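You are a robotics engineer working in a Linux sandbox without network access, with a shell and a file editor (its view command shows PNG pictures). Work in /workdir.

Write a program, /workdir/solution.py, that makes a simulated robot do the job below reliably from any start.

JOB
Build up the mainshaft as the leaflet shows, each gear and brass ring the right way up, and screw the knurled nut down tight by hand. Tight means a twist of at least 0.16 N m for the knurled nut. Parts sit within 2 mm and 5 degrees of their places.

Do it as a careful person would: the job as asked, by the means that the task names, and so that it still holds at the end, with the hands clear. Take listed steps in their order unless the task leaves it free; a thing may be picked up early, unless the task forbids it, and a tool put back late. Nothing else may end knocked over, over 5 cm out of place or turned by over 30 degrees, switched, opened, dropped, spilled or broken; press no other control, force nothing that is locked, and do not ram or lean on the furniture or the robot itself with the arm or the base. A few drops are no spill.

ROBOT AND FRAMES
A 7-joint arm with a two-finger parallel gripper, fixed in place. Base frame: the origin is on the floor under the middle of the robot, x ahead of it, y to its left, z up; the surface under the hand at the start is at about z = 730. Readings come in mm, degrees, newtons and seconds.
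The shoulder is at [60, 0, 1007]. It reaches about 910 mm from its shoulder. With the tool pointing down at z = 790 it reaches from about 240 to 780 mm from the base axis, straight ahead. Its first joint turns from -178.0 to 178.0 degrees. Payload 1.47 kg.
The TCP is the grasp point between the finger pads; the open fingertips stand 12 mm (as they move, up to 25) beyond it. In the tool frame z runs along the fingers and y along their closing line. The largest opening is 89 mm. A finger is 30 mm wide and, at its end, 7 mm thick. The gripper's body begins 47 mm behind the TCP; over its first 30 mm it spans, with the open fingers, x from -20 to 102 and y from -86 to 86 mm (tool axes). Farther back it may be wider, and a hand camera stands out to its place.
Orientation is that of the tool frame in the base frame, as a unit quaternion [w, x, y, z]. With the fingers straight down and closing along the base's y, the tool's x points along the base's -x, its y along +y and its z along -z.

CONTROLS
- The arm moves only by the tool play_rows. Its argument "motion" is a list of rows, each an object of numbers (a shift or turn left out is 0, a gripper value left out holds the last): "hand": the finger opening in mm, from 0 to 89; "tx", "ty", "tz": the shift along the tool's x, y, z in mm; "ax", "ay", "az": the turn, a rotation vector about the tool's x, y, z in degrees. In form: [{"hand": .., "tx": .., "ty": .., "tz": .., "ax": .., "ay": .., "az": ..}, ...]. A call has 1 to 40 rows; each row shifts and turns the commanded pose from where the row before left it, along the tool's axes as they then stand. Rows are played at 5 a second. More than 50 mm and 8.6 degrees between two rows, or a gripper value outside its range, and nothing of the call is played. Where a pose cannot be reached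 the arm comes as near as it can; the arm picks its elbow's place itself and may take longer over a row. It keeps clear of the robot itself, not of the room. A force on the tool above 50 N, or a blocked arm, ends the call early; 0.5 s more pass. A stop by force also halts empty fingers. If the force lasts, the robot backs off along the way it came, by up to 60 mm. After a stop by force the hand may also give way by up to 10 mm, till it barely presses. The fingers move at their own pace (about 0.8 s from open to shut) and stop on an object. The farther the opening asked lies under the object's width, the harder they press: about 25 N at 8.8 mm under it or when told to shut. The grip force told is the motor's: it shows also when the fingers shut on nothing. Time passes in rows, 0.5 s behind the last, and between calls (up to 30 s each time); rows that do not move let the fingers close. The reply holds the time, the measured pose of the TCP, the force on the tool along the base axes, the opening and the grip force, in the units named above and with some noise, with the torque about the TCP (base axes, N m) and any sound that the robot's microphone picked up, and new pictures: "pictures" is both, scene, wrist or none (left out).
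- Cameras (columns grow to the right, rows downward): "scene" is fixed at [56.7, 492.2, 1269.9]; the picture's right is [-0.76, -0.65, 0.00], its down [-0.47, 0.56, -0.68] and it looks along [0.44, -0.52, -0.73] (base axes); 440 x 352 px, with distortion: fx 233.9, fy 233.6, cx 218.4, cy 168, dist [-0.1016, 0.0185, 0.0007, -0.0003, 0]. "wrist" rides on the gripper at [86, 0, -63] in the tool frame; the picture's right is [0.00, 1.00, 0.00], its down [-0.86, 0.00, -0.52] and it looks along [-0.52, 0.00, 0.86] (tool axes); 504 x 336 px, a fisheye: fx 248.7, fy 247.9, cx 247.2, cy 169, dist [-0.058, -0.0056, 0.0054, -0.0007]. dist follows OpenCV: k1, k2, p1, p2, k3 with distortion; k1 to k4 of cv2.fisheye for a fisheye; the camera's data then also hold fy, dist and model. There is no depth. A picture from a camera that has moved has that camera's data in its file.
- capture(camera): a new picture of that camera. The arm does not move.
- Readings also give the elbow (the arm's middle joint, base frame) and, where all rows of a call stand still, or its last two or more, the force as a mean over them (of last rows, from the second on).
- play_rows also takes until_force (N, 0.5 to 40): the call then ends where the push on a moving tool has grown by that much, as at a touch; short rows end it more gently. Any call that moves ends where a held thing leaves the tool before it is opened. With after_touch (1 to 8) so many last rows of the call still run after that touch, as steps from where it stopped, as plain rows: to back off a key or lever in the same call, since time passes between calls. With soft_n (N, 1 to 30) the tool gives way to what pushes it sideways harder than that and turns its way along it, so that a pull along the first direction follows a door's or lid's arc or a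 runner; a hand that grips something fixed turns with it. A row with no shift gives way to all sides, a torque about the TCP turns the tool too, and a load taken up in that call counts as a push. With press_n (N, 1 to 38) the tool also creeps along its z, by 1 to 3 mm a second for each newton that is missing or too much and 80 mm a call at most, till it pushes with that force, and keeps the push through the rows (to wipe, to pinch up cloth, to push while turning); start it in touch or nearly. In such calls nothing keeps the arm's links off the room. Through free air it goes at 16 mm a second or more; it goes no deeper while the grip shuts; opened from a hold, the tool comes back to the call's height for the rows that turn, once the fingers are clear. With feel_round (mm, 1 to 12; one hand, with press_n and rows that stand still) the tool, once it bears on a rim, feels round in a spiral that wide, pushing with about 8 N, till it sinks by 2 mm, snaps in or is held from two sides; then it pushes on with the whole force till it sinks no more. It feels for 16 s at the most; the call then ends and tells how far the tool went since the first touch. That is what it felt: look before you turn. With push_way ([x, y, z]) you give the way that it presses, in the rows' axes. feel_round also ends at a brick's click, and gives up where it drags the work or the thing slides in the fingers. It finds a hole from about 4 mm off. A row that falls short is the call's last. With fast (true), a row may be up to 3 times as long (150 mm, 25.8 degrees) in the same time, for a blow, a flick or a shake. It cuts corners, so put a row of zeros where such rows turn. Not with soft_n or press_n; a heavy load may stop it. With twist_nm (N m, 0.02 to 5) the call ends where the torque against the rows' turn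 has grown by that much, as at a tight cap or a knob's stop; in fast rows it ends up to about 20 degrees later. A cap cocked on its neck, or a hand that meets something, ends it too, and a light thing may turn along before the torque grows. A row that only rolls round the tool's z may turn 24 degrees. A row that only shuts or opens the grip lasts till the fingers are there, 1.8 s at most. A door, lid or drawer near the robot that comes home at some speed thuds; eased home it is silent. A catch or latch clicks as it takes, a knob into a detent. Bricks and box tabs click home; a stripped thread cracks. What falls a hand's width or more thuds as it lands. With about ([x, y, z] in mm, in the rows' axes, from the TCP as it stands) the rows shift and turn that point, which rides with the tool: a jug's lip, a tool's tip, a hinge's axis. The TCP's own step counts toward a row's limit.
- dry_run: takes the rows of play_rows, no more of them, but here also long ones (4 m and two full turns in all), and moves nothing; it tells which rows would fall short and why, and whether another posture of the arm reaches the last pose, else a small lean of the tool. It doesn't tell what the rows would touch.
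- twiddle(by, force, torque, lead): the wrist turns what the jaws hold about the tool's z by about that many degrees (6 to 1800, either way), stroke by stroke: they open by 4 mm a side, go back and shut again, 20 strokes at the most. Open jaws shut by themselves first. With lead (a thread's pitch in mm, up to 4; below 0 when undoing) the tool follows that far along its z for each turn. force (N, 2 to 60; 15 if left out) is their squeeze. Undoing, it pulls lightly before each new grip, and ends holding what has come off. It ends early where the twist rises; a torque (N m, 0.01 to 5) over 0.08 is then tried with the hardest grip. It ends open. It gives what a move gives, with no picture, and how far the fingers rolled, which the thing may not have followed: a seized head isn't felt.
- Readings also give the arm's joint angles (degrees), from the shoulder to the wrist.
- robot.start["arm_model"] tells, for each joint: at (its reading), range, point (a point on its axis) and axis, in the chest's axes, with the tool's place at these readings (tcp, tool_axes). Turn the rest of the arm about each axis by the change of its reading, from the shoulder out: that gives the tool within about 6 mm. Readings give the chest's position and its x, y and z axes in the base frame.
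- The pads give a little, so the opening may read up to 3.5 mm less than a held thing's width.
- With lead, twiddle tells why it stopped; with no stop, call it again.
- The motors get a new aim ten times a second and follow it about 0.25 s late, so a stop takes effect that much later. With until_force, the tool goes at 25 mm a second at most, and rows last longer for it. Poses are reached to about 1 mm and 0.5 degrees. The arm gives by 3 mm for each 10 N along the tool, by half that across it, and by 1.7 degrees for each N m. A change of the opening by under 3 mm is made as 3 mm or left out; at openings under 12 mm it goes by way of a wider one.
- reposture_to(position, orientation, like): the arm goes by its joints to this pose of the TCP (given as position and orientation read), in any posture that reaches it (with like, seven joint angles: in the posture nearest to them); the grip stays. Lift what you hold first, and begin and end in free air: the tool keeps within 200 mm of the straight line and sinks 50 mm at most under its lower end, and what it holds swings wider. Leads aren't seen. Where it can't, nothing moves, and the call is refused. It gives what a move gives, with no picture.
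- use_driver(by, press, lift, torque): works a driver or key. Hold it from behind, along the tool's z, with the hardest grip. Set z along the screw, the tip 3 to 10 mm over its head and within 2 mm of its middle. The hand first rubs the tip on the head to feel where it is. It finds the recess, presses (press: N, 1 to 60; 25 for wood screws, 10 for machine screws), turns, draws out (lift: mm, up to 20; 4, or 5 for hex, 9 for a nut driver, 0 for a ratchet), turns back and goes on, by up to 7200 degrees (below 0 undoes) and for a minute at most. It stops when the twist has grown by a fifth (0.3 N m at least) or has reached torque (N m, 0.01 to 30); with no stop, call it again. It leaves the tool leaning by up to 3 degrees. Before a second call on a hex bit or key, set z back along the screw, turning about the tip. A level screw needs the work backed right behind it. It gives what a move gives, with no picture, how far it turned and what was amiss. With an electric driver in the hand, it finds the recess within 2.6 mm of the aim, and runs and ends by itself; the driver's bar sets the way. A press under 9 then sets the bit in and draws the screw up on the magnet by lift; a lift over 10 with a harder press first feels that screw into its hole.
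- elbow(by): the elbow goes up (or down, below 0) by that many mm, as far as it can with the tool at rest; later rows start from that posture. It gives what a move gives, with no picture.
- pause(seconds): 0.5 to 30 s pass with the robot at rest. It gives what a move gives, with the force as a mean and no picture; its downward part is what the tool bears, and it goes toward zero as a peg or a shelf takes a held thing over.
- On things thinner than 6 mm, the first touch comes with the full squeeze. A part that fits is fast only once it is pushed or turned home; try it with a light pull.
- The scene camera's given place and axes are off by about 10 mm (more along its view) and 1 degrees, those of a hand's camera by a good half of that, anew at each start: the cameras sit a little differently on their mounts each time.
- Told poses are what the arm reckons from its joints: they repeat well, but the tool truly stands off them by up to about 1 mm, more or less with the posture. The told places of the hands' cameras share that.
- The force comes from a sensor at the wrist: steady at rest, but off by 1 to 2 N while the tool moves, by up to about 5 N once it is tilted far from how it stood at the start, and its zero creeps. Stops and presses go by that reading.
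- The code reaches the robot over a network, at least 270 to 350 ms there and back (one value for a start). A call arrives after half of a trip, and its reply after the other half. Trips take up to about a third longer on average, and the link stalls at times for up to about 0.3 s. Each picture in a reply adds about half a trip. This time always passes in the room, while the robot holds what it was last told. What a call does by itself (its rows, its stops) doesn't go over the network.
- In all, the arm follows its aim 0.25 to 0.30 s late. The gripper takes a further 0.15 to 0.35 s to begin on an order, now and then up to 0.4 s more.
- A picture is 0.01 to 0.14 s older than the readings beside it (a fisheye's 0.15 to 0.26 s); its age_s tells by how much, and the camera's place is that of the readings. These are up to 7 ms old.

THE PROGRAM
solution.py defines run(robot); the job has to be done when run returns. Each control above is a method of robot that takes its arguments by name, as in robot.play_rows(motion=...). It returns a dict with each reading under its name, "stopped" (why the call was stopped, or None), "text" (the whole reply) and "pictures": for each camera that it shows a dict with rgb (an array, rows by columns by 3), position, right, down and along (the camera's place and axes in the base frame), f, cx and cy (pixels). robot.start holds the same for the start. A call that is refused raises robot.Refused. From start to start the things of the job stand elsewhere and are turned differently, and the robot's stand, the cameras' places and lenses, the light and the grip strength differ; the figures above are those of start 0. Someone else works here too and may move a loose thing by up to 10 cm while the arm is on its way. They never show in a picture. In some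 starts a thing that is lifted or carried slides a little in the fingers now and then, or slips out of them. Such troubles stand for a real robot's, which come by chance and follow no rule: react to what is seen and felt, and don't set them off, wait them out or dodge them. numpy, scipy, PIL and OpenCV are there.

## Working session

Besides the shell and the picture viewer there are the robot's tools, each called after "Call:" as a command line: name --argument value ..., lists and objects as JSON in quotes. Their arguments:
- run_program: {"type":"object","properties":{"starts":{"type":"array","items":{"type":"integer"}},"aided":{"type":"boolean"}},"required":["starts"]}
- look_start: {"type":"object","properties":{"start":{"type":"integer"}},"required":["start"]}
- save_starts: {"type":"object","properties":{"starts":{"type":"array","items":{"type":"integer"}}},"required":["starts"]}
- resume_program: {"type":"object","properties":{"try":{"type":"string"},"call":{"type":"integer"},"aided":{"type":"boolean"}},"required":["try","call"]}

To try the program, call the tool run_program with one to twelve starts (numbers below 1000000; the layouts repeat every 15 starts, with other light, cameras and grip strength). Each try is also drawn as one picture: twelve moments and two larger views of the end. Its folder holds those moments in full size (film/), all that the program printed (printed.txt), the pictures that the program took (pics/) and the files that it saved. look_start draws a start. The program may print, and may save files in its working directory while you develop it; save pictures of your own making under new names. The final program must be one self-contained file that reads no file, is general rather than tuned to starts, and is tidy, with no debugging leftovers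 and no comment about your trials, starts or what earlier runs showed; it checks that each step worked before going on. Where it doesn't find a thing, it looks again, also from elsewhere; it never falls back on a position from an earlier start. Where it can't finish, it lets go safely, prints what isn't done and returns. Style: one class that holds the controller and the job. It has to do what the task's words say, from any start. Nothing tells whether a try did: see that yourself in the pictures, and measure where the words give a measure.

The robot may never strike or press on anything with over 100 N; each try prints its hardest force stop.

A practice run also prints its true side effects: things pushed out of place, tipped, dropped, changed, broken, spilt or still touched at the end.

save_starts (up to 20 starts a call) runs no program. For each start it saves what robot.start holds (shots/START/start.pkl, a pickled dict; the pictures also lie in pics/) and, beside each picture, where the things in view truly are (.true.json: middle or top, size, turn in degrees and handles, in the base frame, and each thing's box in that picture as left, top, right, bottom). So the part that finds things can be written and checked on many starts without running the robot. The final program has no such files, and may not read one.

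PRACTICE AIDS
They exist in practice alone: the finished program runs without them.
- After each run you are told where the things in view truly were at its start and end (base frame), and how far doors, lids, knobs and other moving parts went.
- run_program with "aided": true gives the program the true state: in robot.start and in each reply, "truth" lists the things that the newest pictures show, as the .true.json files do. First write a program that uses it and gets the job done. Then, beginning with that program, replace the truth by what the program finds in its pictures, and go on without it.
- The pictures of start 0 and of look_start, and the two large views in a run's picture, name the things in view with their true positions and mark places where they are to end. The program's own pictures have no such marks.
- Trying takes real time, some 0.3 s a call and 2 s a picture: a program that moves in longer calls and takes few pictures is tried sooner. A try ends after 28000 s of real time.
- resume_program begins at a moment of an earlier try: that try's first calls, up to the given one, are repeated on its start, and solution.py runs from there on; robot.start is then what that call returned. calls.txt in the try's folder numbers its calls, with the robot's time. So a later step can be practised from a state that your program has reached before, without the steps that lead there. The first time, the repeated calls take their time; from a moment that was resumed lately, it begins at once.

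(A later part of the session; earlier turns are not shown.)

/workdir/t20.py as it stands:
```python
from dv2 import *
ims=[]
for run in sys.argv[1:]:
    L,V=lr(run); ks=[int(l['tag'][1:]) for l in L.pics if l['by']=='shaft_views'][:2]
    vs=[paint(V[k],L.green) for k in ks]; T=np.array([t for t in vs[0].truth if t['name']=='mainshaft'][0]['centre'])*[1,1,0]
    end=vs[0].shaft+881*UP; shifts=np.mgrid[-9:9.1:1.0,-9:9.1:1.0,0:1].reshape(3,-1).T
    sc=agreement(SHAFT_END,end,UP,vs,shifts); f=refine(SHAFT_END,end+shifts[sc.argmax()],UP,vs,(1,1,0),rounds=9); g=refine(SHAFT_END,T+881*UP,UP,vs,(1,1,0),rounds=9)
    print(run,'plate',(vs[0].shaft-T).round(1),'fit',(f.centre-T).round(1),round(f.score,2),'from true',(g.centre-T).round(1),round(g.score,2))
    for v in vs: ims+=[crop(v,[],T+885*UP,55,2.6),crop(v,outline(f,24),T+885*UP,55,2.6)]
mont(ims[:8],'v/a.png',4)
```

```bash
cd /workdir; sed -n 1,340p src/f_job.py
```

```text
# ---------------------------------------------------------------- the job

NUT_PITCH, TIGHT = 1.75, 0.16
RING, SLEEVE, NUT = KINDS["ring"], KINDS["sleeve"], KINDS["nut"]
ROW = ("tx", "ty", "tz", "ax", "ay", "az")

# The leaflet: the part, its side (1: cone or collar up, -1: down, 0: either), the height of its seat,
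# how far above the seat it meets what centres it, and how high on it the fingers end.
LEAFLET = [Record(kind=KINDS[name], side=side, seat=seat, gate=gate, grip=grip,
                  leans=(0,) if name == "nut" else (35, 39) if seat + grip < 835 else (0, 12, 24, 35))
           for name, side, seat, gate, grip in (
    ("sleeve", 0, 774.0, 0, 5.0), ("white gear", 1, 774.0, 19, 1.8), ("ring", 1, 787.5, 5.5, -3.0),
    ("hub", 0, 793.0, 0, 1.8), ("collar", 0, 790.0, 13, 1.5), ("ring", -1, 803.0, 5.5, -1.5),
    ("sleeve", 0, 803.0, 0, 8.0), ("yellow gear", -1, 803.0, 19, 8.0), ("spacer", 0, 822.0, 0, 1.2),
    ("sleeve", 0, 830.0, 0, 8.0), ("red gear", 1, 830.0, 19, 1.8), ("ring", 1, 843.5, 5.5, -3.0),
    ("hub", 0, 849.0, 0, 1.8), ("collar", 0, 846.0, 13, 1.5), ("ring", -1, 859.0, 5.5, -1.5),
    ("sleeve", 0, 859.0, 0, 8.0), ("blue gear", -1, 859.0, 19, 8.5), ("bearing", 0, 878.0, 0, 1.8),
    ("nut", 0, 891.0, 0, 3.5))]


class MainshaftBuilder:
    """Finds the parts, threads them on the shaft in the leaflet's order and screws the nut down."""

    def __init__(self, robot):
        self.robot = robot
        self.note(robot.start)
        self.arm = read_arm(robot.start)
        self.mount = self.green = self.plate = self.shaft = self.held = self.anchor = None
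        self.boards, self.things, self.posts, self.ruled_out, self.done = [], [], [], [], []
        self.leaflet, self.twist = np.zeros((0, 3)), 0.0
#MOVE
    def outline(self):
        """Balls that outline the hand and what it holds."""
        balls = hand_points(self.opening)
        return balls if self.held is None else np.r_[balls, [(*self.held.centre, self.held.kind.width / 2)]]

    def obstacles(self, skip=None, shaft=True):
        if self.plate is None:
            return [slab([0, 0, TABLE], np.eye(3), [2000, 2000, 190])]
        solids = [slab(box.centre, box.frame, box.half + [1.5, 1.5, 0]) for box in self.boards + [self.plate]]
        solids += self.posts + [drum(cell * [1, 1, 0] + TABLE * UP, UP, 20, 280) for cell in self.leaflet]
        solids += [drum(thing.centre - thing.axis * (thing.kind.height / 2 + 1), thing.axis,
                        thing.kind.width / 2 + 1.5, thing.kind.height + 2) for thing in self.things if thing is not skip]
        if shaft:
            top = self.stack_top()
            if skip is not None and self.on_shaft(skip.centre):
                top = min(top, skip.centre[2]) - 25
            solids += [drum(self.shaft + TABLE * UP, UP, size, height - TABLE) for size, height in ((9, SHAFT_TOP), (31, top))]
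        return solids

    def stack_top(self):
        return max([LEAFLET[0].seat] + [step.seat + step.kind.height for step in self.done])

    def on_shaft(self, point):
        return np.linalg.norm((point - self.shaft)[:2]) < 16 and point[2] > LEAFLET[0].seat

    # ------------------------------------------------------------ looking

    def photo(self):
        """The wrist picture of the last reply, or a new one."""
        if "wrist" not in (self.reply.get("pictures") or {}):
            self.play([], rest=2, pictures="wrist")
        view = make_view(self.reply["pictures"]["wrist"], self.position, self.frame, self.opening)
        return view if self.mount is None else mounted(view, self.mount)

    def painted(self, view):
        """A view for finding loose parts: what the shaft hides is left out."""
        top = self.stack_top()
        pieces = ([(12, top), (12, SHAFT_TOP + 3)], [(31, PLATE), (31, top)])
        return paint(view, self.green, np.any([cover(view, self.shaft + circles(np.array(piece), 12)[0], 1)
                                               for piece in pieces], 0))

    def look(self, spot, height, opening=89):
        """A picture from as nearly straight above a spot as the arm can manage, or None."""
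        inward = unit((SHOULDER - spot) * [1, 1, 0])
        options = [(spot + height * UP + back * height * inward, hand_frame(yaw, lean), -40 * abs(back) - abs(lean + 25) / 5)
                   for back in (0, 0.25, 0.5, -0.25) for lean in (-35, -25, -15) for yaw in range(0, 360, 15)]
        eyes, frames, merit = map(np.array, zip(*options))
        rays = np.einsum("nij,ni->nj", frames, unit(spot - eyes))
        merit -= 100 * (np.abs(np.degrees(np.arctan2(-rays[:, 0], rays[:, 2])) - 26) > 16)
        pose = self.best_pose(eyes - frames @ CAMERA, frames, merit)
        if pose is None:
            return None
        self.travel(*pose, opening=opening, pictures="wrist")
        return self.photo()

    def find_stand(self):
        """Finds the shaft's blue plate and the two boards, first where the start's pictures suggest."""
        aims = []
        for picture in self.robot.start["pictures"].values():
            view = make_view(picture, self.position, self.frame, self.opening)
            aims += [box.centre for box in find_slabs([paint(view, bench_colour(view))], SHOULDER, 850, "blue",
                                                      PLATE, (8000, 32000), 3.0)]
        aims += [SHOULDER + turn(UP, heading) @ [480, 0, 0] for heading in (0, 50, 100, 150, -50, -100, -150)]
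        for aim in aims:
            for _ in range(2):
                aim = np.r_[(SHOULDER + unit((aim - SHOULDER) * [1, 1, 0]) * min(radius(aim), 480))[:2], TABLE]
                frame = hand_frame(bearing(aim) + 180, -25)
                pose = self.best_pose((aim + 490 * UP - frame @ CAMERA)[None], frame[None])
                self.travel(*pose, opening=89)
                view = self.photo()
                self.green = bench_colour(view)
                paint(view, self.green)
                plates = find_slabs([view], aim, 450, "blue", PLATE, (12000, 26000))
                if not plates:
                    break
                aim = plates[0].centre
                if self.map_bench([view], aim):
                    return view
        raise RuntimeError("the mainshaft's stand and the two boards were not found")

    def map_bench(self, views, centre):
        """Takes the plate, the boards and the leaflet from some views; tells whether they are there."""
        plates = find_slabs(views, centre, 150, "blue", PLATE, (12000, 26000))
        boards = find_slabs(views, centre, 520, "wood", BOARD, (45000, 110000))[:2]
        if not plates or len(boards) < 2:
            return False
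        self.plate, self.boards = plates[0], boards
        self.shaft = self.plate.centre * [1, 1, 0]
        covered = find_spots(views, centre, 520, self.shaft)[1]
        self.leaflet = np.unique(np.round(covered / 8), axis=0) * 8
        if len(covered):
            nearest = np.linalg.norm(self.leaflet[:, None] - self.leaflet[None], axis=2)
            self.leaflet = self.leaflet[(nearest < 13).sum(1) >= 8]
            kept = []
            for cell in sorted(self.leaflet, key=lambda cell: np.linalg.norm(cell[:2] - self.shaft[:2])):
                if all(np.linalg.norm(cell - other) > 36 for other in kept):
                    kept.append(cell)
            self.leaflet = np.array(kept).reshape(-1, 3)
        return True

    def sweep(self, height, offsets):
        """Pictures from above and around each board, with the fingers at changing openings."""
        across = unit((self.boards[1].centre - self.boards[0].centre) * [1, 1, 0])
        middle, views = (self.boards[0].centre + self.boards[1].centre) / 2, []
        away = np.cross(across, UP) * np.sign(np.cross(across, UP) @ (middle - SHOULDER))
        for number, (sideways, back) in enumerate(offsets):
            spot = middle + sideways * across + back * away
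            spot += unit((spot - SHOULDER) * [1, 1, 0]) * (np.clip(radius(spot), 330, 720) - radius(spot))
            views.append(self.look(spot, height, (89, 62, 36, 14)[number % 4] if self.mount is None else 89))
        return [view for view in views if view is not None]

    def survey(self):
        """Finds the stand, measures how the wrist camera sits, and lists the parts."""
        views = [self.find_stand()]
        views += self.sweep(325, [(u, -90) for u in (-360, -140, 140, 360)] + [(u, 130) for u in (360, 140, -140, -360)])
        self.mount = find_mount(views)
        views = [self.painted(mounted(view, self.mount)) for view in views[1:]]
        self.map_bench(views, self.shaft)
        self.take_stock(views, self.shaft, 560)
        gears = [thing for thing in self.things if thing.kind is KINDS["white gear"]]
        self.anchor = max(gears, key=lambda thing: thing.score).centre if gears else self.shaft

    def take_stock(self, views, centre, reach):
        """Replaces the list of loose things within reach of a place by what the views show there."""
        def shown(spot):
            return views_of(views, spot, 3) if np.linalg.norm((spot - centre)[:2]) < reach else []

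        spots = [(thing.centre, thing.kind.width / 2) for thing in self.things if thing.score > 0.75]
        known, self.things = len(spots), [thing for thing in self.things if not shown(thing.centre)]
        for number, (spot, size) in enumerate(spots + find_spots(views, centre, reach + 50, self.shaft)[0]):
            taken = any(np.linalg.norm((spot - thing.centre)[:2]) < thing.kind.width / 2 for thing in self.things)
            if shown(spot) and not taken and np.linalg.norm(self.leaflet - spot, axis=1).min(initial=99) > 30:
                fits = recognise(shown(spot), spot, size, self.boards + [self.plate])
                if fits and fits[0].score > (0.75 if number < known else 0.45):
                    self.things.append(Record(**vars(fits[0]), fits=fits))

    def shaft_views(self, height):
        """Pictures of the shaft at a height, from two sides that are a quarter turn apart."""
        views = []
        for sides in ((-20, 0, 20, 160, 180, 200), (-110, -90, -70, 70, 90, 110)):
            leans = np.repeat((30, 15, 0), len(sides))
            frames = np.array([hand_frame(bearing(self.shaft) + side, lean) for side, lean in zip(sides * 3, leans)])
            back = (SHAFT_TOP - height) * (0.5 - leans[:, None] / 200) * np.cross(frames[:, :, 1], UP)
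            pose = self.best_pose(self.shaft + (SHAFT_TOP + 45) * UP - frames @ [12, 0, 20] - back, frames,
                                  leans / 2 - np.abs((np.array(sides * 3) + 45) % 90 - 45) / 4)
            if pose is not None and self.travel(*pose, opening=89, pictures="wrist"):
                views.append(self.photo())
        if not views:
            raise RuntimeError("the arm could not get to the shaft")
        return views

    def find_shaft(self):
        """Measures where the shaft's end stands."""
        views = [paint(view, self.green) for view in self.shaft_views(SHAFT_TOP)]
        end = self.shaft + (SHAFT_TOP - SHAFT_END.height / 2) * UP
        shifts = np.mgrid[-9:9.1:1.0, -9:9.1:1.0, 0:1].reshape(3, -1).T
        end += shifts[agreement(SHAFT_END, end, UP, views, shifts).argmax()]
        fit = refine(SHAFT_END, end, UP, views, (1, 1, 0), rounds=9)
        if fit.score < 0.35:
            raise RuntimeError("the shaft's end was not found")
        self.shaft = fit.centre * [1, 1, 0]

    def felt_shaft(self, point):
        """Corrects the shaft's place by a point on it that was found by touch."""
        off = (point - self.shaft) * [1, 1, 0]
        self.shaft = self.shaft + off * np.interp(np.linalg.norm(off), (1.5, 4), (0.35, 0.85))

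    def find_threaded(self, step):
        """The pose on the shaft in which pictures best show the step's part."""
        bare = np.array([(SHAFT_RADIUS, min(step.seat + step.kind.height + 6, SHAFT_TOP)), (SHAFT_RADIUS, SHAFT_TOP)])
        views = [paint(view, self.green, cover(view, self.shaft + circles(bare, 12)[0], 1))
                 for view in self.shaft_views(step.seat)]
        return threaded(step.kind, UP * (step.side or 1), views, self.shaft, step.seat)

    # ------------------------------------------------------------ picking up

    def candidate(self, step, any_side=False):
        """The loose thing that is likeliest to be the step's part."""
        ranked = []
        for thing in self.things:
            score = max([fit.score for fit in thing.fits if fit.kind is step.kind], default=0)
            if score > 0.45 and not any(kind is step.kind and side in (0, 0 if any_side else step.side)
                                        and np.linalg.norm(spot - thing.centre) < 15 for spot, kind, side in self.ruled_out):
                likely = thing.kind is step.kind and score > 0.75
                ranked.append((np.linalg.norm(thing.centre - self.anchor) if likely else 5000 - score, thing))
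        return min(ranked, key=lambda entry: entry[0])[1] if ranked else None

    def plan_grip(self, part, up, leans, corners):
        """The best way to take a part across its rim, with the hand at one of some leans from its axis `up`
        and the fingers' lowest corners at one of some heights on it."""
        kind, lying = part.kind, abs(part.axis[2]) < 0.6
        away, options = UP if lying else up, []
        for lean in leans:
            inward = np.interp(abs(lean), (0, 12, 30, 39, 60), (15, 5, 2.5, 2.2, -2))
            for beyond, corner, yaw in itertools.product((4, 8, 11) if lying else (inward,), corners, range(0, 360, 10)):
                if kind is RING or corner + beyond * math.tan(math.radians(abs(lean))) < kind.height - 2.5:
                    frame = frame_about(up) @ hand_frame(yaw, lean)
                    side = math.copysign(1, lean)
                    low = part.centre + up * (corner - kind.height / 2) + side * beyond * np.cross(up, frame[:, 1])
                    options.append((low - frame @ [15 * side, 0, fingertip(kind.width)], frame,
                                    -abs(lean - leans[0]) / 3 - 5 * (corner - corners[0]) - 30 * abs(frame[2, 1])))
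        if not options:
            return None
        positions, frames, merit = map(np.array, zip(*options))
        solids, shallow = self.obstacles(skip=part), kind is RING and corners[0] > 0
        for opening in (kind.width + 16, kind.width + 7)[shallow:]:
            gap = clearance(solids, positions, frames, hand_points(kind.width))
            for lift in (0, 12, 30):
                good = gap > 0.6
                if good.any():
                    gap[good] = np.minimum(gap[good], clearance(solids, positions[good] + lift * away, frames[good], hand_points(opening)))
            good = gap > 0.6
            if good.any():
                room = solve_arm(self.arm, positions[good], frames[good])[1]
                hover = self.best_pose(positions[good] + 45 * away, frames[good],
                                       merit[good] + 4 * np.minimum(gap[good], 1.5) + np.minimum(room - 25, 0) - 500 * (room < 4), 6)
                if hover is not None:
                    return Record(hover=hover, away=away, up=up, opening=opening, shallow=shallow)
        return None

    def choose_grip(self, part, step):
        """A grip with which a part can go on the shaft; failing that, one with which it can be laid handier."""
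        wanted = part.axis * (step.side or np.sign(part.axis[2] + 1e-9))
        if abs(wanted[2]) < 0.6:
            ways = [(up, (-55, -50, -45, 40), 1.2) for up in (wanted, -wanted)[:2 - part.kind.sided]]
        elif wanted[2] < 0:
            ways = [(-wanted, (-58, -54, -50), 0.8)]
        else:
            ways = [(wanted, step.leans, step.grip), (wanted, (0, 15, -15, 30, -30, -45), 1.2)]
        for up, leans, lowest in ways:
            depths = [(min(lowest, -1.5), -1.5), (1.2, 2.2)] if part.kind is RING else [lowest + np.array([0, 1.2, 2.4, 4])]
            for corners in depths:
                grip = self.plan_grip(part, up, leans, corners)
                if grip is not None:
                    return grip
        return None

    def approach(self, step, spot, any_side):
        """Looks closely at a thing and, if it is the step's part, hovers over it. Returns the part and its grip."""
        top = self.look(spot, 155)
        if top is None:
            self.ruled_out.append((spot, step.kind, 0))
            return None
        views = [self.painted(top)]
        for board in self.boards:
            realign(board, top)
        self.take_stock(views, spot, 105)
        near = [thing for thing in self.things if np.linalg.norm(thing.centre - spot) < 14]
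        if not near or near[0].kind is not step.kind or near[0].score < 0.75:
            self.ruled_out += [(thing.centre, step.kind, 0) for thing in near]
            return None
        part = near[0]
        if step.side and abs(part.axis[2]) > 0.6:
            part.axis = part.axis * np.sign(part.axis[2]) * step.side
        for _ in range(4):
            grip = self.choose_grip(part, step)
            if grip is None:
                break
            if len(views) > 1 and np.linalg.norm(grip.hover[0] - self.position) < 25 and grip.hover[1][:, 2] @ self.frame[:, 2] > 0.96:
                return part, grip
            self.travel(*grip.hover, opening=grip.opening, pictures="wrist")
            views.append(paint(self.photo(), self.green))
            fit = settle(part, views, self.boards + [self.plate])
            if refine(fit.kind, fit.centre, fit.axis, views[-1:], (0.7, 0.7, 0), rounds=3).score < 0.6:
                return None
            part.centre, part.axis = fit.centre, fit.axis
            if step.side * part.axis[2] < -0.6 and not any_side:
                self.ruled_out.append((part.centre, step.kind, step.side))
                return None
        self.ruled_out.append((part.centre, step.kind, 0))
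        return None

    def gripping(self, kind):
        return -3.6 < self.opening - kind.width < 1.6 and self.reply["grasp_force"] > 1.5

    def pick(self, part, grip):
        """Goes down round a part, grips it and lifts it; tells whether the hand has it.
        A ring that lies flat is pinched gently, with the fingertips on the ground: a hard squeeze wedges it out."""
        position, frame = grip.hover[0] - 45 * grip.away, grip.hover[1]
        self.play(straight((self.aim, self.frame), (position + 28 * grip.away, frame), 10, 5), 1,
                  grip.opening if abs(grip.opening - self.opening) > 2 else None)
        if not self.move_to(position + 3 * grip.away, 4, until_force=4):
            self.move_to(position - 4 * grip.shallow * grip.away, 0.6 if grip.shallow else 1, until_force=3)
        if (self.position - position) @ grip.away < 3:
            self.set_hand(part.kind.width - (3 if grip.shallow else 10))
            if self.gripping(part.kind):
                self.held = Record(kind=part.kind, centre=(part.centre - self.position) @ self.frame * [1, 0, 1],
                                   axis=unit(grip.up @ self.frame * [1, 0, 1]), side=np.sign(part.axis @ grip.up))
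                if abs(part.centre[2] - part.kind.height / 2 - BOARD - POST) < 1:
                    self.posts.append(drum(part.centre * [1, 1, 0] + BOARD * UP, UP, part.kind.width / 2 - 3, POST + 3.5))
                self.things = [thing for thing in self.things if thing is not part]
                if self.on_shaft(part.centre):
                    self.lower(SHAFT_TOP + 40, 4, 25)
                elif not self.shift(12 * grip.away, 4):
                    self.shift(50 * UP, 15, rest=1)
                return self.still_holding()
            self.set_hand(grip.opening)
        self.shift(45 * grip.away, 12)
        return False

    def still_holding(self):
        if self.held is not None and not self.gripping(self.held.kind):
            self.held = None
        return self.held is not None

    def fetch(self, step):
        """Finds the step's part and takes it in the hand, with a grip that suits its seat."""
```

```bash
cd /workdir; sed -n 340,670p src/f_job.py
```

```text
        """Finds the step's part and takes it in the hand, with a grip that suits its seat."""
        searches = 0
        for _ in range(24):
            any_side = searches > 0 and self.candidate(step) is None
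            thing = self.candidate(step, any_side)
            if thing is None:
                searches += 1
                if searches > 3:
                    break
                self.search(searches)
                continue
            found = self.approach(step, thing.centre, any_side)
            if found and not self.pick(*found):
                self.look_round(found[0].centre)
            elif found:
                if self.well_held(step):
                    return
                self.put_down(step)
        raise RuntimeError(f"no {step.kind.name} could be found and picked up")

    def search(self, effort):
        """Looks the whole bench over again, more closely each time."""
        columns = (-360, -140, 140, 360) if effort == 1 else (-500, -330, -160, 0, 160, 330, 500)
        rows = (-90, 130) if effort == 1 else (-130, 30, 190)
        offsets = [(u, v) for number, v in enumerate(rows) for u in columns[::-1 if number % 2 else 1]]
        self.ruled_out = []
        self.take_stock([self.painted(view) for view in self.sweep(325 if effort == 1 else 290, offsets)], self.shaft, 650)

    def lean(self):
        """How far the hand leans when the held part is level."""
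        return math.degrees(math.atan2(-self.held.axis[0], -self.held.axis[2]))

    def well_held(self, step):
        return step.side in (0, self.held.side) and step.leans[0] - 2.5 < self.lean() < step.leans[-1] + 2.5

    def put_down(self, step):
        """Lays the held part on a free place of a board: level, or tipped past its edge if it has to turn over."""
        held, solids = self.held, self.obstacles()[len(self.boards):]
        lean = self.lean() if step.side in (0, held.side) else 50
        spots = np.concatenate([board.centre + board.half[2] * UP + np.mgrid[-80:81:20, -80:81:20, 0:1].reshape(3, -1).T
                                @ board.frame.T for board in self.boards])
        space = np.min([distance(solid, spots + 5 * UP) for solid in solids], 0)
        spots = spots[np.argsort(np.abs([radius(spot) - 470 for spot in spots]) / 10 - np.minimum(space, 80))[:6]]
        upright = abs((hand_frame(0, lean) @ held.axis)[2])
        rest = held.kind.height / 2 * upright + held.kind.width / 2 * math.sqrt(max(1 - upright ** 2, 0))
        frames = np.array([hand_frame(yaw, lean) for yaw in range(0, 360, 20)] * len(spots))
        places = np.repeat(spots, 18, 0) + rest * UP - frames @ held.centre
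        gap = clearance(solids, places, frames, hand_points(held.kind.width + 14))
        self.travel(*self.best_pose(places + 40 * UP, frames, np.minimum(gap, 25) + np.minimum(solve_arm(self.arm, places, frames)[1], 25), 5))
        if self.still_holding() and not self.shift(-32 * UP, 4, until_force=4):
            self.shift(-16 * UP, 1, until_force=3)
        centre = self.position + self.frame @ held.centre
        self.set_hand(held.kind.width + 14)
        self.held = None
        self.shift(60 * UP, 12)
        self.look_round(centre)

    def look_round(self, spot):
        """Takes stock of what lies about a place."""
        view = self.look(np.r_[spot[:2], BOARD], 260)
        if view is not None:
            self.take_stock([self.painted(view)], spot, 220)

    # ------------------------------------------------------------ putting on

    def foot(self):
        """The middle of the held part's underside."""
        return self.position + self.frame @ (self.held.centre - self.held.axis * self.held.kind.height / 2)

    def go_over_shaft(self, height, lean, point):
        """Takes a point of the tool over the shaft's end, with the hand turned so that it can go down to a height."""
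        sides = np.array([*range(-130, -40, 10), *range(50, 140, 10)])
        frames = np.array([hand_frame(bearing(self.shaft) + side, lean) for side in sides])
        lowered = self.shaft + height * UP - frames @ point
        gap = clearance(self.obstacles(shaft=False), lowered, frames, hand_points(self.opening))
        room = solve_arm(self.arm, lowered, frames)[1]
        merit = -np.abs(np.abs(sides) - 90) / 3 - 5 * (sides < 0) + np.minimum(room, 25) - 500 * (gap < 5)
        pose = self.best_pose(lowered + (SHAFT_TOP + 45 - height) * UP, frames, merit, 5)
        return pose is not None and self.travel(*pose)

    def carry_to_shaft(self, step):
        """Brings the held part level over the shaft's end; tells whether it is there and still well held."""
        for _ in range(3):
            lean = self.lean()
            if not self.go_over_shaft(step.seat, lean, self.held.centre - self.held.axis * step.kind.height / 2):
                return False
            self.shift(self.shaft + (SHAFT_TOP + 18) * UP - self.foot(), 10, rest=2, pictures="wrist")
            if self.still_holding() and step.kind is not RING:
                self.follow_slide()
            if not self.still_holding() or not self.well_held(step):
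                return False
            if lean == self.lean():
                break
        return True

    def follow_slide(self):
        """Looks how far the held part has slid or turned in the fingers."""
        held, views = self.held, [paint(self.photo(), self.green)]
        centre, up = self.position + self.frame @ held.centre, self.frame @ held.axis
        drops, turns = np.mgrid[-2:12.1:1, -30:31:6].reshape(2, -1)
        scores = agreement(held.kind, centre, up * held.side, views, np.outer(-drops, up),
                           np.outer(np.radians(turns), self.frame[:, 1]))
        best = (scores - np.abs(drops) / 200 - np.abs(turns) / 300).argmax()
        fit = refine(held.kind, centre - drops[best] * up, turn(self.frame[:, 1], turns[best]) @ up * held.side,
                     views, (1, 1, 3))
        across = np.cross(centre - views[0].eye, self.frame[:, 1])
        slide, axis = (fit.centre - centre) @ across / (up @ across), unit(fit.axis @ self.frame * [1, 0, 1]) * held.side
        if fit.score > 0.5 and abs(slide) > 1.5:
            held.centre = held.centre + slide * held.axis
        if fit.score > 0.5 and axis @ held.axis < math.cos(math.radians(7)):
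            held.axis = axis

    def lower(self, height, step, force, over=None):
        """Takes the held part's underside to a height, straight or to a given line; tells whether it met something."""
        line = self.position if over is None else over
        return bool(self.move_to(np.r_[line[:2], self.position[2] + height - self.foot()[2]], step, until_force=force))

    def feel_for_middle(self):
        """Where the tool has the held part's wide bore centred, from touching the shaft on its four sides."""
        slack, middle = self.held.kind.bore - SHAFT_RADIUS, self.position
        across = unit(self.frame[:, 1] * [1, 1, 0])
        for way in (np.cross(across, UP), across):
            ends = []
            for side in (way, -way):
                if not self.move_to(middle + (slack - 2.5) * side, 4, until_force=4):
                    self.move_to(middle + (slack + 5) * side, 0.7, until_force=3)
                ends.append(self.position)
            middle = middle + ((ends[0] + ends[1]) / 2 - middle) @ way * way
            self.move_to(middle, 4)
        self.felt_shaft(self.foot() + middle - self.position)
        return middle

    def feel_in(self, width, force=8):
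        """Feels round with the held part for the way on down."""
        self.play([], rest=3, press_n=force, feel_round=width, push_way=(self.frame.T @ -UP).tolist())

    def seat(self, step):
        """Threads the held part on the shaft and lowers it till it bears; tells whether that is at or near its seat."""
        clear = min(SHOULDER_TOP - 6, max(SHOULDER_TOP - step.kind.height, step.seat + step.gate + 3))
        over = self.position + self.shaft - self.foot()
        self.lower(SHAFT_TOP + 4, 4, 6, over)
        for _ in range(3):
            if not self.still_holding() or not self.lower(clear, 1.5, 6) or not self.still_holding():
                break
            self.feel_in(4)
        over = over if step.kind is RING else None
        for attempt in range(4):
            if step.gate and step.kind is not RING and self.still_holding():
                self.lower(clear, 5, 15)
                over = self.feel_for_middle()
            for height, pace, force in ((step.seat + step.gate + 6, 5, 6), (step.seat - 5, 1, 5), (step.seat - 5, 1, 7)):
                if not self.still_holding():
                    return False
                if self.foot()[2] > height and self.lower(height, pace, force, over) and self.bears(step):
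                    return True
            if not self.still_holding() or self.foot()[2] < step.seat - 3:
                return False
            if attempt or not step.gate:
                self.feel_in(2)
                if self.still_holding() and self.foot()[2] < step.seat + 8:
                    return True
        return False

    def bears(self, step):
        """Whether the held part has come to a stop where it should: a ring is let go a little above its seat."""
        return self.still_holding() and -3 < self.foot()[2] - step.seat < (8 if step.kind is RING else 2)

    def press_home(self, step, lean=None):
        """Feels with the fingertips how high the step's part stands above its place, and rubs it in if it stands proud.
        Returns the height that is left: below zero where the part is missing. With a lean, the hand is already there."""
        opening = np.clip(step.kind.width - 11, 20.5, 37)
        top = step.seat + (13.7 if step.side > 0 and step.kind is not RING else step.kind.height)
        in_place, lean = (False, 35 * (top < 850)) if lean is None else (True, lean)
        tip = np.array([15 - np.interp(lean, (0, 12), (15, 0)), 0, fingertip(opening)])
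        if in_place:
            self.move_to(self.shaft + (top + 9) * UP - self.frame @ tip, 4, until_force=5)
        elif not self.go_over_shaft(top, lean, tip):
            return -99
        self.set_hand(opening)
        over = self.shaft + top * UP - self.frame @ tip
        for size in (3.2, 7, 0):
            if not self.move_to(over + 7 * UP, 3, until_force=4):
                self.move_to(over - 5 * UP, 0.8, until_force=3)
            proud, middle = self.position[2] - over[2], self.position
            doubtful = proud > 2.2 or step.kind is RING and step.side < 0 and size == 3.2
            if not doubtful or not size or proud > step.gate + 4:
                break
            radii = np.interp(np.arange(32), (0, 4, 27, 31), (0.5, 1.5, min(size, opening / 2 - SHAFT_RADIUS - 1), 0))
            self.play([(middle + turn(UP, 45 * number) @ [reach, 0, 0], self.frame) for number, reach in enumerate(radii)],
                      2, press_n=3, push_way=(self.frame.T @ -UP).tolist())
            self.move_to(over + (proud + 5) * UP, 4)
        self.shift(6 * UP, 4, opening=opening + 12)
        self.rise()
        return proud

    def start_nut(self, step):
        """Sets the nut on the thread and turns it till a light pull no longer lifts it."""
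        for _ in range(5):
            self.roll(min(-45 - self.reply["joint angles"][6], 0))
            if self.still_holding() and not self.lower(SHAFT_TOP + 4, 4, 5, self.position + self.shaft - self.foot()):
                self.lower(step.seat, 0.8, 3)
            if not self.still_holding():
                break
            self.feel_in(4, 6)
            self.roll(200, self.held.centre, press_n=4)
            if self.shift(5 * UP, 0.8, until_force=4) and self.still_holding():
                self.set_hand(step.kind.width + 12)
                self.held.centre = self.held.centre * [0, 0, 1]
                self.shift((self.shaft - self.foot()) * [1, 1, 0], 2)
                return True
            if not self.still_holding():
                break
        return False

    def try_twist(self, step):
        """Twists the nut on with the hardest grip, and returns the twist that it bears."""
        self.roll(min(120 - self.reply["joint angles"][6], 0))
        zero, twists = self.reply["moment"][2], []
        self.set_hand(step.kind.width - 15)
        for _ in range(6):
            self.roll(4)
            twists.append(self.reply["moment"][2] - zero)
        self.set_hand(step.kind.width + 16)
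        return float(np.mean(sorted(twists)[-3:]))

    def screw_down(self, step):
        """Runs the nut down its thread and tightens it; tells whether it was started."""
        if not self.start_nut(step):
            return False
        for _ in range(8):
            turns = np.clip((self.foot()[2] - step.seat) / NUT_PITCH + 0.3, 0.5, 5)
            stopped = self.note(self.robot.twiddle(by=360 * turns, force=20, torque=TIGHT + 0.04, lead=NUT_PITCH))
            if stopped or self.foot()[2] < step.seat + 2:
                self.twist = self.try_twist(step)
                if self.twist > TIGHT + 0.02:
                    break
        return True

    def put_on(self, step):
        """Takes the held part to its seat, and sees to it if it hangs on the shaft; tells whether it sits.
        If not, it lies on the bench again."""
        for attempt in range(6):
            where = self.shaft
            if self.held is not None:
                placed = self.carry_to_shaft(step) and (self.screw_down if step.kind is NUT else self.seat)(step)
                if not placed and self.still_holding():
                    self.take_back(step)
                    return False
                where = self.position
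                if self.let_go(step, placed):
                    return True
            fit, proud = None, 99
            if np.linalg.norm((where - self.shaft)[:2]) < 70:
                fit = self.find_threaded(step)
                if step.kind is not NUT and (fit.score < 0.7 or fit.centre[2] < step.seat + step.gate + step.kind.height + 4):
                    proud = self.press_home(step)
                    fit = self.find_threaded(step) if proud > 2.2 else fit
            if fit is None or fit.score < (0.55 if -1.5 < proud < 99 else 0.75):
                self.look_round(where)
                return False
            if proud < (2.2 if attempt < 3 else 4):
                return True
            grip = self.choose_grip(fit, step)
            if grip is not None and self.travel(*grip.hover, opening=grip.opening) and self.pick(fit, grip) and not self.well_held(step):
                self.put_down(step)
                return False
        raise RuntimeError(f"the {step.kind.name} hangs on the shaft")

    def let_go(self, step, placed):
        """Opens the hand and takes it up off the shaft; tells whether a placed part was felt to be on its seat."""
        felt = placed and (step.kind is NUT or step.kind is not RING and self.foot()[2] < step.seat + 2)
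        lean = self.lean() if placed else None
        if felt and step.kind is not NUT:
            self.felt_shaft(self.foot())
        self.set_hand(step.kind.width + 14)
        self.held = None
        if placed and not felt:
            return -1.5 < self.press_home(step, lean) < 2.2
        self.rise()
        return felt

    def take_back(self, step):
        """Takes a part that would not go on back to a board, and checks that the stand is where it was."""
        if self.on_shaft(self.foot()):
            self.lower(SHAFT_TOP + 40, 5, 25)
        if self.still_holding():
            self.put_down(step)
        view = self.look(self.plate.centre, 400)
        plates = find_slabs([self.painted(view)], self.shaft, 250, "blue", PLATE, (9000, 26000)) if view else []
        if plates and np.linalg.norm(plates[0].centre - self.plate.centre) > 12:
            self.plate, self.shaft = plates[0], plates[0].centre * [1, 1, 0]
            self.find_shaft()

    def build(self):
        """Puts on the parts that are not on yet, in the leaflet's order."""
        for step in LEAFLET[len(self.done):]:
            for _ in range(6):
                self.fetch(step)
                if self.put_on(step):
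                    break
            else:
                raise RuntimeError(f"the {step.kind.name} could not be seated")
            self.done.append(step)

    def withdraw(self):
        """Lays down what the hand still holds, and takes the hand clear of the work."""
        if self.still_holding():
            self.take_back(LEAFLET[len(self.done)])
        self.rise()

    def work(self):
        """Does the job, and says what is left undone."""
        for stage in (self.survey, self.find_shaft, self.build):
            try:
                stage()
            except (RuntimeError, self.robot.Refused) as trouble:
                print("Stopped:", trouble)
                break
        self.withdraw()
        if len(self.done) < len(LEAFLET):
            print("Not put on:", ", ".join(step.kind.name for step in LEAFLET[len(self.done):]))
        elif self.twist < TIGHT:
            print(f"The nut is not tight: it was twisted with {self.twist:.2f} N m only.")
```

```bash
cd /workdir; python3 t20.py 026_start4 026_start106 026_start108 026_start110 026_start112 026_start114; cat dev.py extra.py stress.py mks.sh sl.sh mk.py
```

```text
026_start4 plate [-1.   2.1  0. ] fit [  0.1   0.2 881.7] 0.73 from true [  0.1   0.2 881.6] 0.73
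026_start106 plate [ 0.2 -0.4  0. ] fit [  0.4   0.  881.6] 0.76 from true [  0.3   0.  881.6] 0.76
026_start108 plate [ 0.7 -0.3  0. ] fit [  0.3   0.1 881.5] 0.8 from true [  0.3   0.1 881.4] 0.8
026_start110 plate [-0.3  0.8  0. ] fit [  0.    0.8 881.5] 0.83 from true [  0.    0.8 881.5] 0.83
026_start112 plate [ 0.5 -0.6  0. ] fit [  0.   -0.  881.2] 0.89 from true [  0.   -0.  881.2] 0.89
026_start114 plate [0.2 0.2 0. ] fit [  0.6   0.3 881. ] 0.84 from true [  0.6   0.3 881. ] 0.84

import pickle, time, traceback, os
_LOG=open('log.txt','w'); _T0=time.time(); _PICS=[]
def say(*a): print(*[np.round(x,2).tolist() if isinstance(x,(np.ndarray,float,np.floating)) else x for x in a],file=_LOG,flush=True)
import io,base64,zlib
_ST={}; RESUME=None
class P(pickle.Pickler):
    def persistent_id(s,o):
        if isinstance(o,Record):
            for k,v in KINDS.items():
                if v is o: return k
            for k,v in enumerate(LEAFLET):
                if v is o: return k
class U(pickle.Unpickler):
    def persistent_load(s,k): return LEAFLET[k] if isinstance(k,int) else KINDS[k]
class Dev(MainshaftBuilder):
    calls=0; truth=None
    def note(s,r):
        st=super().note(r); s.calls+=1; s.force=np.array(r['contact_force'])
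        s.j3=max(getattr(s,'j3',0),abs(r['joint angles'][2])); s.gf=max(getattr(s,'gf',0),r['grasp_force'])
        if r.get('truth'): s.truth=r['truth']
        L=[l for l in r['text'].split('\n') if l.split(':')[0] not in ('mean force','t','position','orientation','contact_force','moment','grip_width','grasp_force','joint angles','elbow','chest position','chest axes') and not l.startswith('joints allow')]
        import sys
        f=sys._getframe(1); names=[]
        while f and len(names)<3:
            if f.f_code.co_name not in ('play','note','w','<lambda>','move_to','shift','lower'): names.append(f.f_code.co_name)
            f=f.f_back
        h=getattr(s,'held',None)
        say('   .',s.calls-1,'/'.join(names[:2]),r['t'],'foot' if h else 'p',(s.foot()-s.shaft) if h else s.position,'F',s.force,'M',r['moment'],'w',s.opening,r['grasp_force'],'j3',r['joint angles'][2],' | '.join(L).replace('the force on the tool changed by as much as was asked','FORCE').replace("; the commanded pose now lies on the row's line, as far along as the tool got",'').replace('; the commanded pose is now the measured one','')[:300])
        return st
    def photo(s):
        v=super().photo(); _PICS.append(dict(tag=f'c{s.calls-1}',p=s.position,R=s.frame,w=s.opening,pic=s.reply['pictures']['wrist'],q=s.reply['joint angles'],truth=s.reply.get('truth'),held=s.held and (s.held.kind.name,s.held.centre,s.held.axis),step=len(s.done),by=__import__('sys')._getframe(1).f_code.co_name,shaft=s.shaft)); return v
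    def survey(s):
        super().survey(); say('survey',s.shaft,len(s.leaflet),[(t.kind.name,t.centre.round().tolist(),round(float(t.score),2)) for t in s.things])
    def find_shaft(s):
        super().find_shaft(); say('shaft',s.shaft)
    def fetch(s,step):
        say('== STEP',len(s.done),step.kind.name,'real',round(time.time()-_T0),'cpu',round(time.process_time())); s.save(f's{len(s.done)}'); return super().fetch(step)
    def save(s,tag):
        if tag not in _ST:
            b=io.BytesIO(); P(b).dump({k:v for k,v in vars(s).items() if k not in('robot','reply','truth')}); _ST[tag]=(s.calls-1,b.getvalue())
    def put_on(s,step):
        s.save(f'h{len(s.done)}'); return super().put_on(step)
    def approach(s,step,spot,a):
        r=super().approach(step,spot,a)
        say('approach',spot,*((r[0].centre,r[0].axis,'lean',math.degrees(math.acos(min(1,abs(r[1].hover[1][:,2]@r[0].axis)))),) if r else ('FAILED',len(s.ruled_out)))); return r
#EXTRA
def exp(d): d.build()
#EXP
def run(robot):
    if RESUME:
        d=Dev.__new__(Dev); d.robot=robot; vars(d).update(U(io.BytesIO(zlib.decompress(base64.b64decode(RESUME)))).load()); d.calls-=1; d.note(robot.start)
    else: d=Dev(robot)
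    try: exp(d) if RESUME else d.work()
    finally:
        pickle.dump(dict(pics=_PICS,mount=d.mount,green=d.green,boards=d.boards,plate=d.plate,leaflet=d.leaflet,states=_ST),open('log.pkl','wb'))
        print('done',len(d.done),'twist',round(d.twist,2),'j3',d.j3,'grip',d.gf,'real',round(time.time()-_T0),'cpu',round(time.process_time()))
    def tr(s,c,name=None):
        T=sorted([t for t in s.truth or [] if 'size' in t and t['name']!='mainshaft' and (not name or name.split()[0] in t['name'])],key=lambda t:np.linalg.norm(np.array(t['centre'])-c))[:1]
        return [((np.array(t['centre'])-c).round(1).tolist(),t['tilt']) for t in T if np.linalg.norm(np.array(t['centre'])-c)<25]
    def follow_slide(s):
        h=s.held; c0,l0=h.centre,s.lean(); t=s.tr(s.position+s.frame@h.centre,h.kind.name); r=super().follow_slide()
        if l0!=s.lean() or np.linalg.norm(c0-h.centre)>0 or t and (np.linalg.norm(t[0][0])>2 or t[0][1]%180 not in (0,1,2,178,179)): say('SLIDE',h.centre-c0,s.lean()-l0,'true',t)
        return r
    def still_holding(s):
        h=s.held; r=super().still_holding()
        if h and not r: say('LOST',s.position,s.opening)
        return r
    def pick(s,p,g):
        r=super().pick(p,g)
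        if not r: say('PICK FAILED')
        return r
    def travel(s,*a,**k):
        c=s.calls; r=super().travel(*a,**k)
        if not r: say('TRAVEL FAILED',c)
        return r
    def search(s,e):
        say('SEARCH',e); super().search(e)
    def feel_in(s,*a):
        super().feel_in(*a); say('FEEL',s.held and s.foot()-s.shaft)
    def feel_for_middle(s):
        p=s.position-s.foot()+s.shaft; m=super().feel_for_middle(); fw=unit(np.cross(s.frame[:,1],UP)); say('probed',(np.array([fw,np.cross(UP,fw)])@((p-m)*[1,1,0])).round(1)); return m
    def press_home(s,st,lean=None):
        r=super().press_home(st,lean); ip=lean is not None; say('top' if -1<r<1.6 and ip else 'TOP',round(r,1),s.tr(s.shaft+(st.seat+st.kind.height/2)*UP,st.kind.name) if not ip else ''); return r
    def find_threaded(s,st):
        r=super().find_threaded(st); c=s.shaft+(st.seat+st.kind.height/2)*UP; say('THREADED',*((r.score,r.centre-c,r.axis) if r else ()),s.tr(c,st.kind.name)); return r

    def put_down(s,step):
        say('PUTDOWN',s.lean(),s.held.side); super().put_down(step)
    def try_twist(s,step):
        r=super().try_twist(step); say('twist',r,s.foot()[2]); return r
    def seat(s,step):
        r=super().seat(step)
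        say('at',round(s.foot()[2]-step.seat,1)) if r else say('SEAT FAILED')
        return r
    plan=None; dropped=(); STEPS=range(19); MODES=('lift','travel','travel','over','down')
    def pick(s,p,g):
        n=len(s.done)
        if n not in s.dropped and n in s.STEPS:
            s.rng=np.random.default_rng(SEED+n+int(abs(s.shaft[0]))); s.plan=s.rng.choice(s.MODES); s.dropped+=(n,)
        r=super().pick(p,g)
        if not r: say('PICK FAILED')
        return r
    def play(s,poses,rest=0,opening=None,pictures='none',**o):
        import sys
        f=sys._getframe(1); names=[]
        while f: names.append(f.f_code.co_name); f=f.f_back
        if s.plan and s.held is not None and len(poses)>1:
            hit={'lift':'pick' in names and poses[-1][0][2]-s.position[2]>30,'travel':'go_over_shaft' in names and 'travel' in names,
                 'over':'carry_to_shaft' in names and 'go_over_shaft' not in names,'down':'seat' in names and s.foot()[2]<908}[s.plan]
            if hit:
                k=int(s.rng.integers(1,len(poses)+1)); w=s.held.kind.width
                st=super().play(poses[:k],**o)
                say('DROP',s.plan,(s.foot()-s.shaft).round()); s.plan=None
                super().play([],2,w+5); super().play([],2,w-10); return 'the held thing left the tool'
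        return super().play(poses,rest,opening,pictures,**o)
    def look_round(s,spot):
        super().look_round(spot); k=LEAFLET[len(s.done)].kind
        say('round',[(t.centre.round().tolist(),round(float(t.score),2)) for t in s.things if t.kind is k],'true',[(t['centre'],t['tilt']) for t in s.truth or [] if 'centre' in t and k.name.split()[0] in t['name'] and not(k is RING and 'bear' in t['name']) and not s.on_shaft(np.array(t['centre']))])
SEED=0
#!/bin/bash
cd /workdir; python3 - <<'X'
import re
s=open('extra.py').read()
open('extra_s.py','w').write(re.sub(r"    def pick\(s.*?return r\n","",s,count=1,flags=re.S)+open('stress.py').read())
X
python3 mk.py extra_s.py
#!/bin/bash
# one line per step; with -t only steps with trouble
T=cat; if [ "$1" = -t ]; then T='grep -E ##|[A-Z]{4}|twist'; shift; fi
for r in "$@"; do (echo "## $r"; grep -v '^   \.' runs/$r/log.txt | grep -v '^survey' | sed 's/ real.*//') | paste -sd' ' | sed 's/== STEP/\n/g' | sed 's/approach \[[^]]*\]/ap/g; s/\.0\b//g; s/, /,/g' | $T | cut -c1-${W:-700}; done
import sys
r=lambda f:open('/workdir/'+f).read()
s=''.join(r(f'src/{f}.py') for f in ('a_head','b_arm','c_cam','d_see'))+r('src/f_job.py').replace('#MOVE\n',r('src/e_move.py')+'\n')
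s+=r('dev.py').replace('#EXTRA\n',r(sys.argv[1])) if len(sys.argv)>1 else r('src/z_run.py')
compile(s,'s','exec'); open('/workdir/solution.py','w').write(s)
```

```bash
cd /workdir; python3 - <<'X'
import glob,ast,collections
for f in sorted(glob.glob('runs/026_*/log.txt')):
    l=[x for x in open(f) if x.startswith('survey')][0]
    L=ast.literal_eval(l[l.index('[('):])
    print(f[5:-8],dict(collections.Counter(n.split()[0] for n,c,s in L if s>0.75)),[(n,s) for n,c,s in L if s<=0.75])
X
nproc; python3 mk.py extra.py
```

```text
026_start106 {'white': 1, 'yellow': 1, 'collar': 2, 'red': 1, 'blue': 1, 'ring': 4, 'bearing': 1, 'hub': 2, 'spacer': 1, 'nut': 1, 'sleeve': 4} [('hub', 0.54)]
026_start108 {'white': 1, 'yellow': 1, 'collar': 2, 'red': 1, 'blue': 1, 'ring': 4, 'hub': 2, 'bearing': 1, 'spacer': 1, 'nut': 1, 'sleeve': 4} [('red gear', 0.74), ('nut', 0.74), ('nut', 0.68)]
026_start110 {'white': 1, 'yellow': 1, 'collar': 2, 'red': 1, 'blue': 1, 'ring': 4, 'bearing': 1, 'hub': 2, 'nut': 1, 'spacer': 1, 'sleeve': 5} [('red gear', 0.51), ('nut', 0.75), ('blue gear', 0.51)]
026_start112 {'white': 1, 'yellow': 1, 'collar': 2, 'red': 1, 'blue': 1, 'ring': 4, 'bearing': 1, 'hub': 2, 'spacer': 1, 'nut': 1, 'sleeve': 4} [('nut', 0.73), ('hub', 0.62)]
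026_start114 {'white': 1, 'yellow': 1, 'collar': 2, 'red': 1, 'blue': 1, 'ring': 4, 'hub': 2, 'bearing': 1, 'spacer': 2, 'sleeve': 4, 'nut': 1} [('hub', 0.45)]
026_start4 {'white': 1, 'yellow': 1, 'collar': 2, 'red': 1, 'blue': 1, 'ring': 6, 'bearing': 1, 'hub': 2, 'spacer': 1, 'nut': 1, 'sleeve': 3} [('spacer', 0.49), ('sleeve', 0.7)]
2
```

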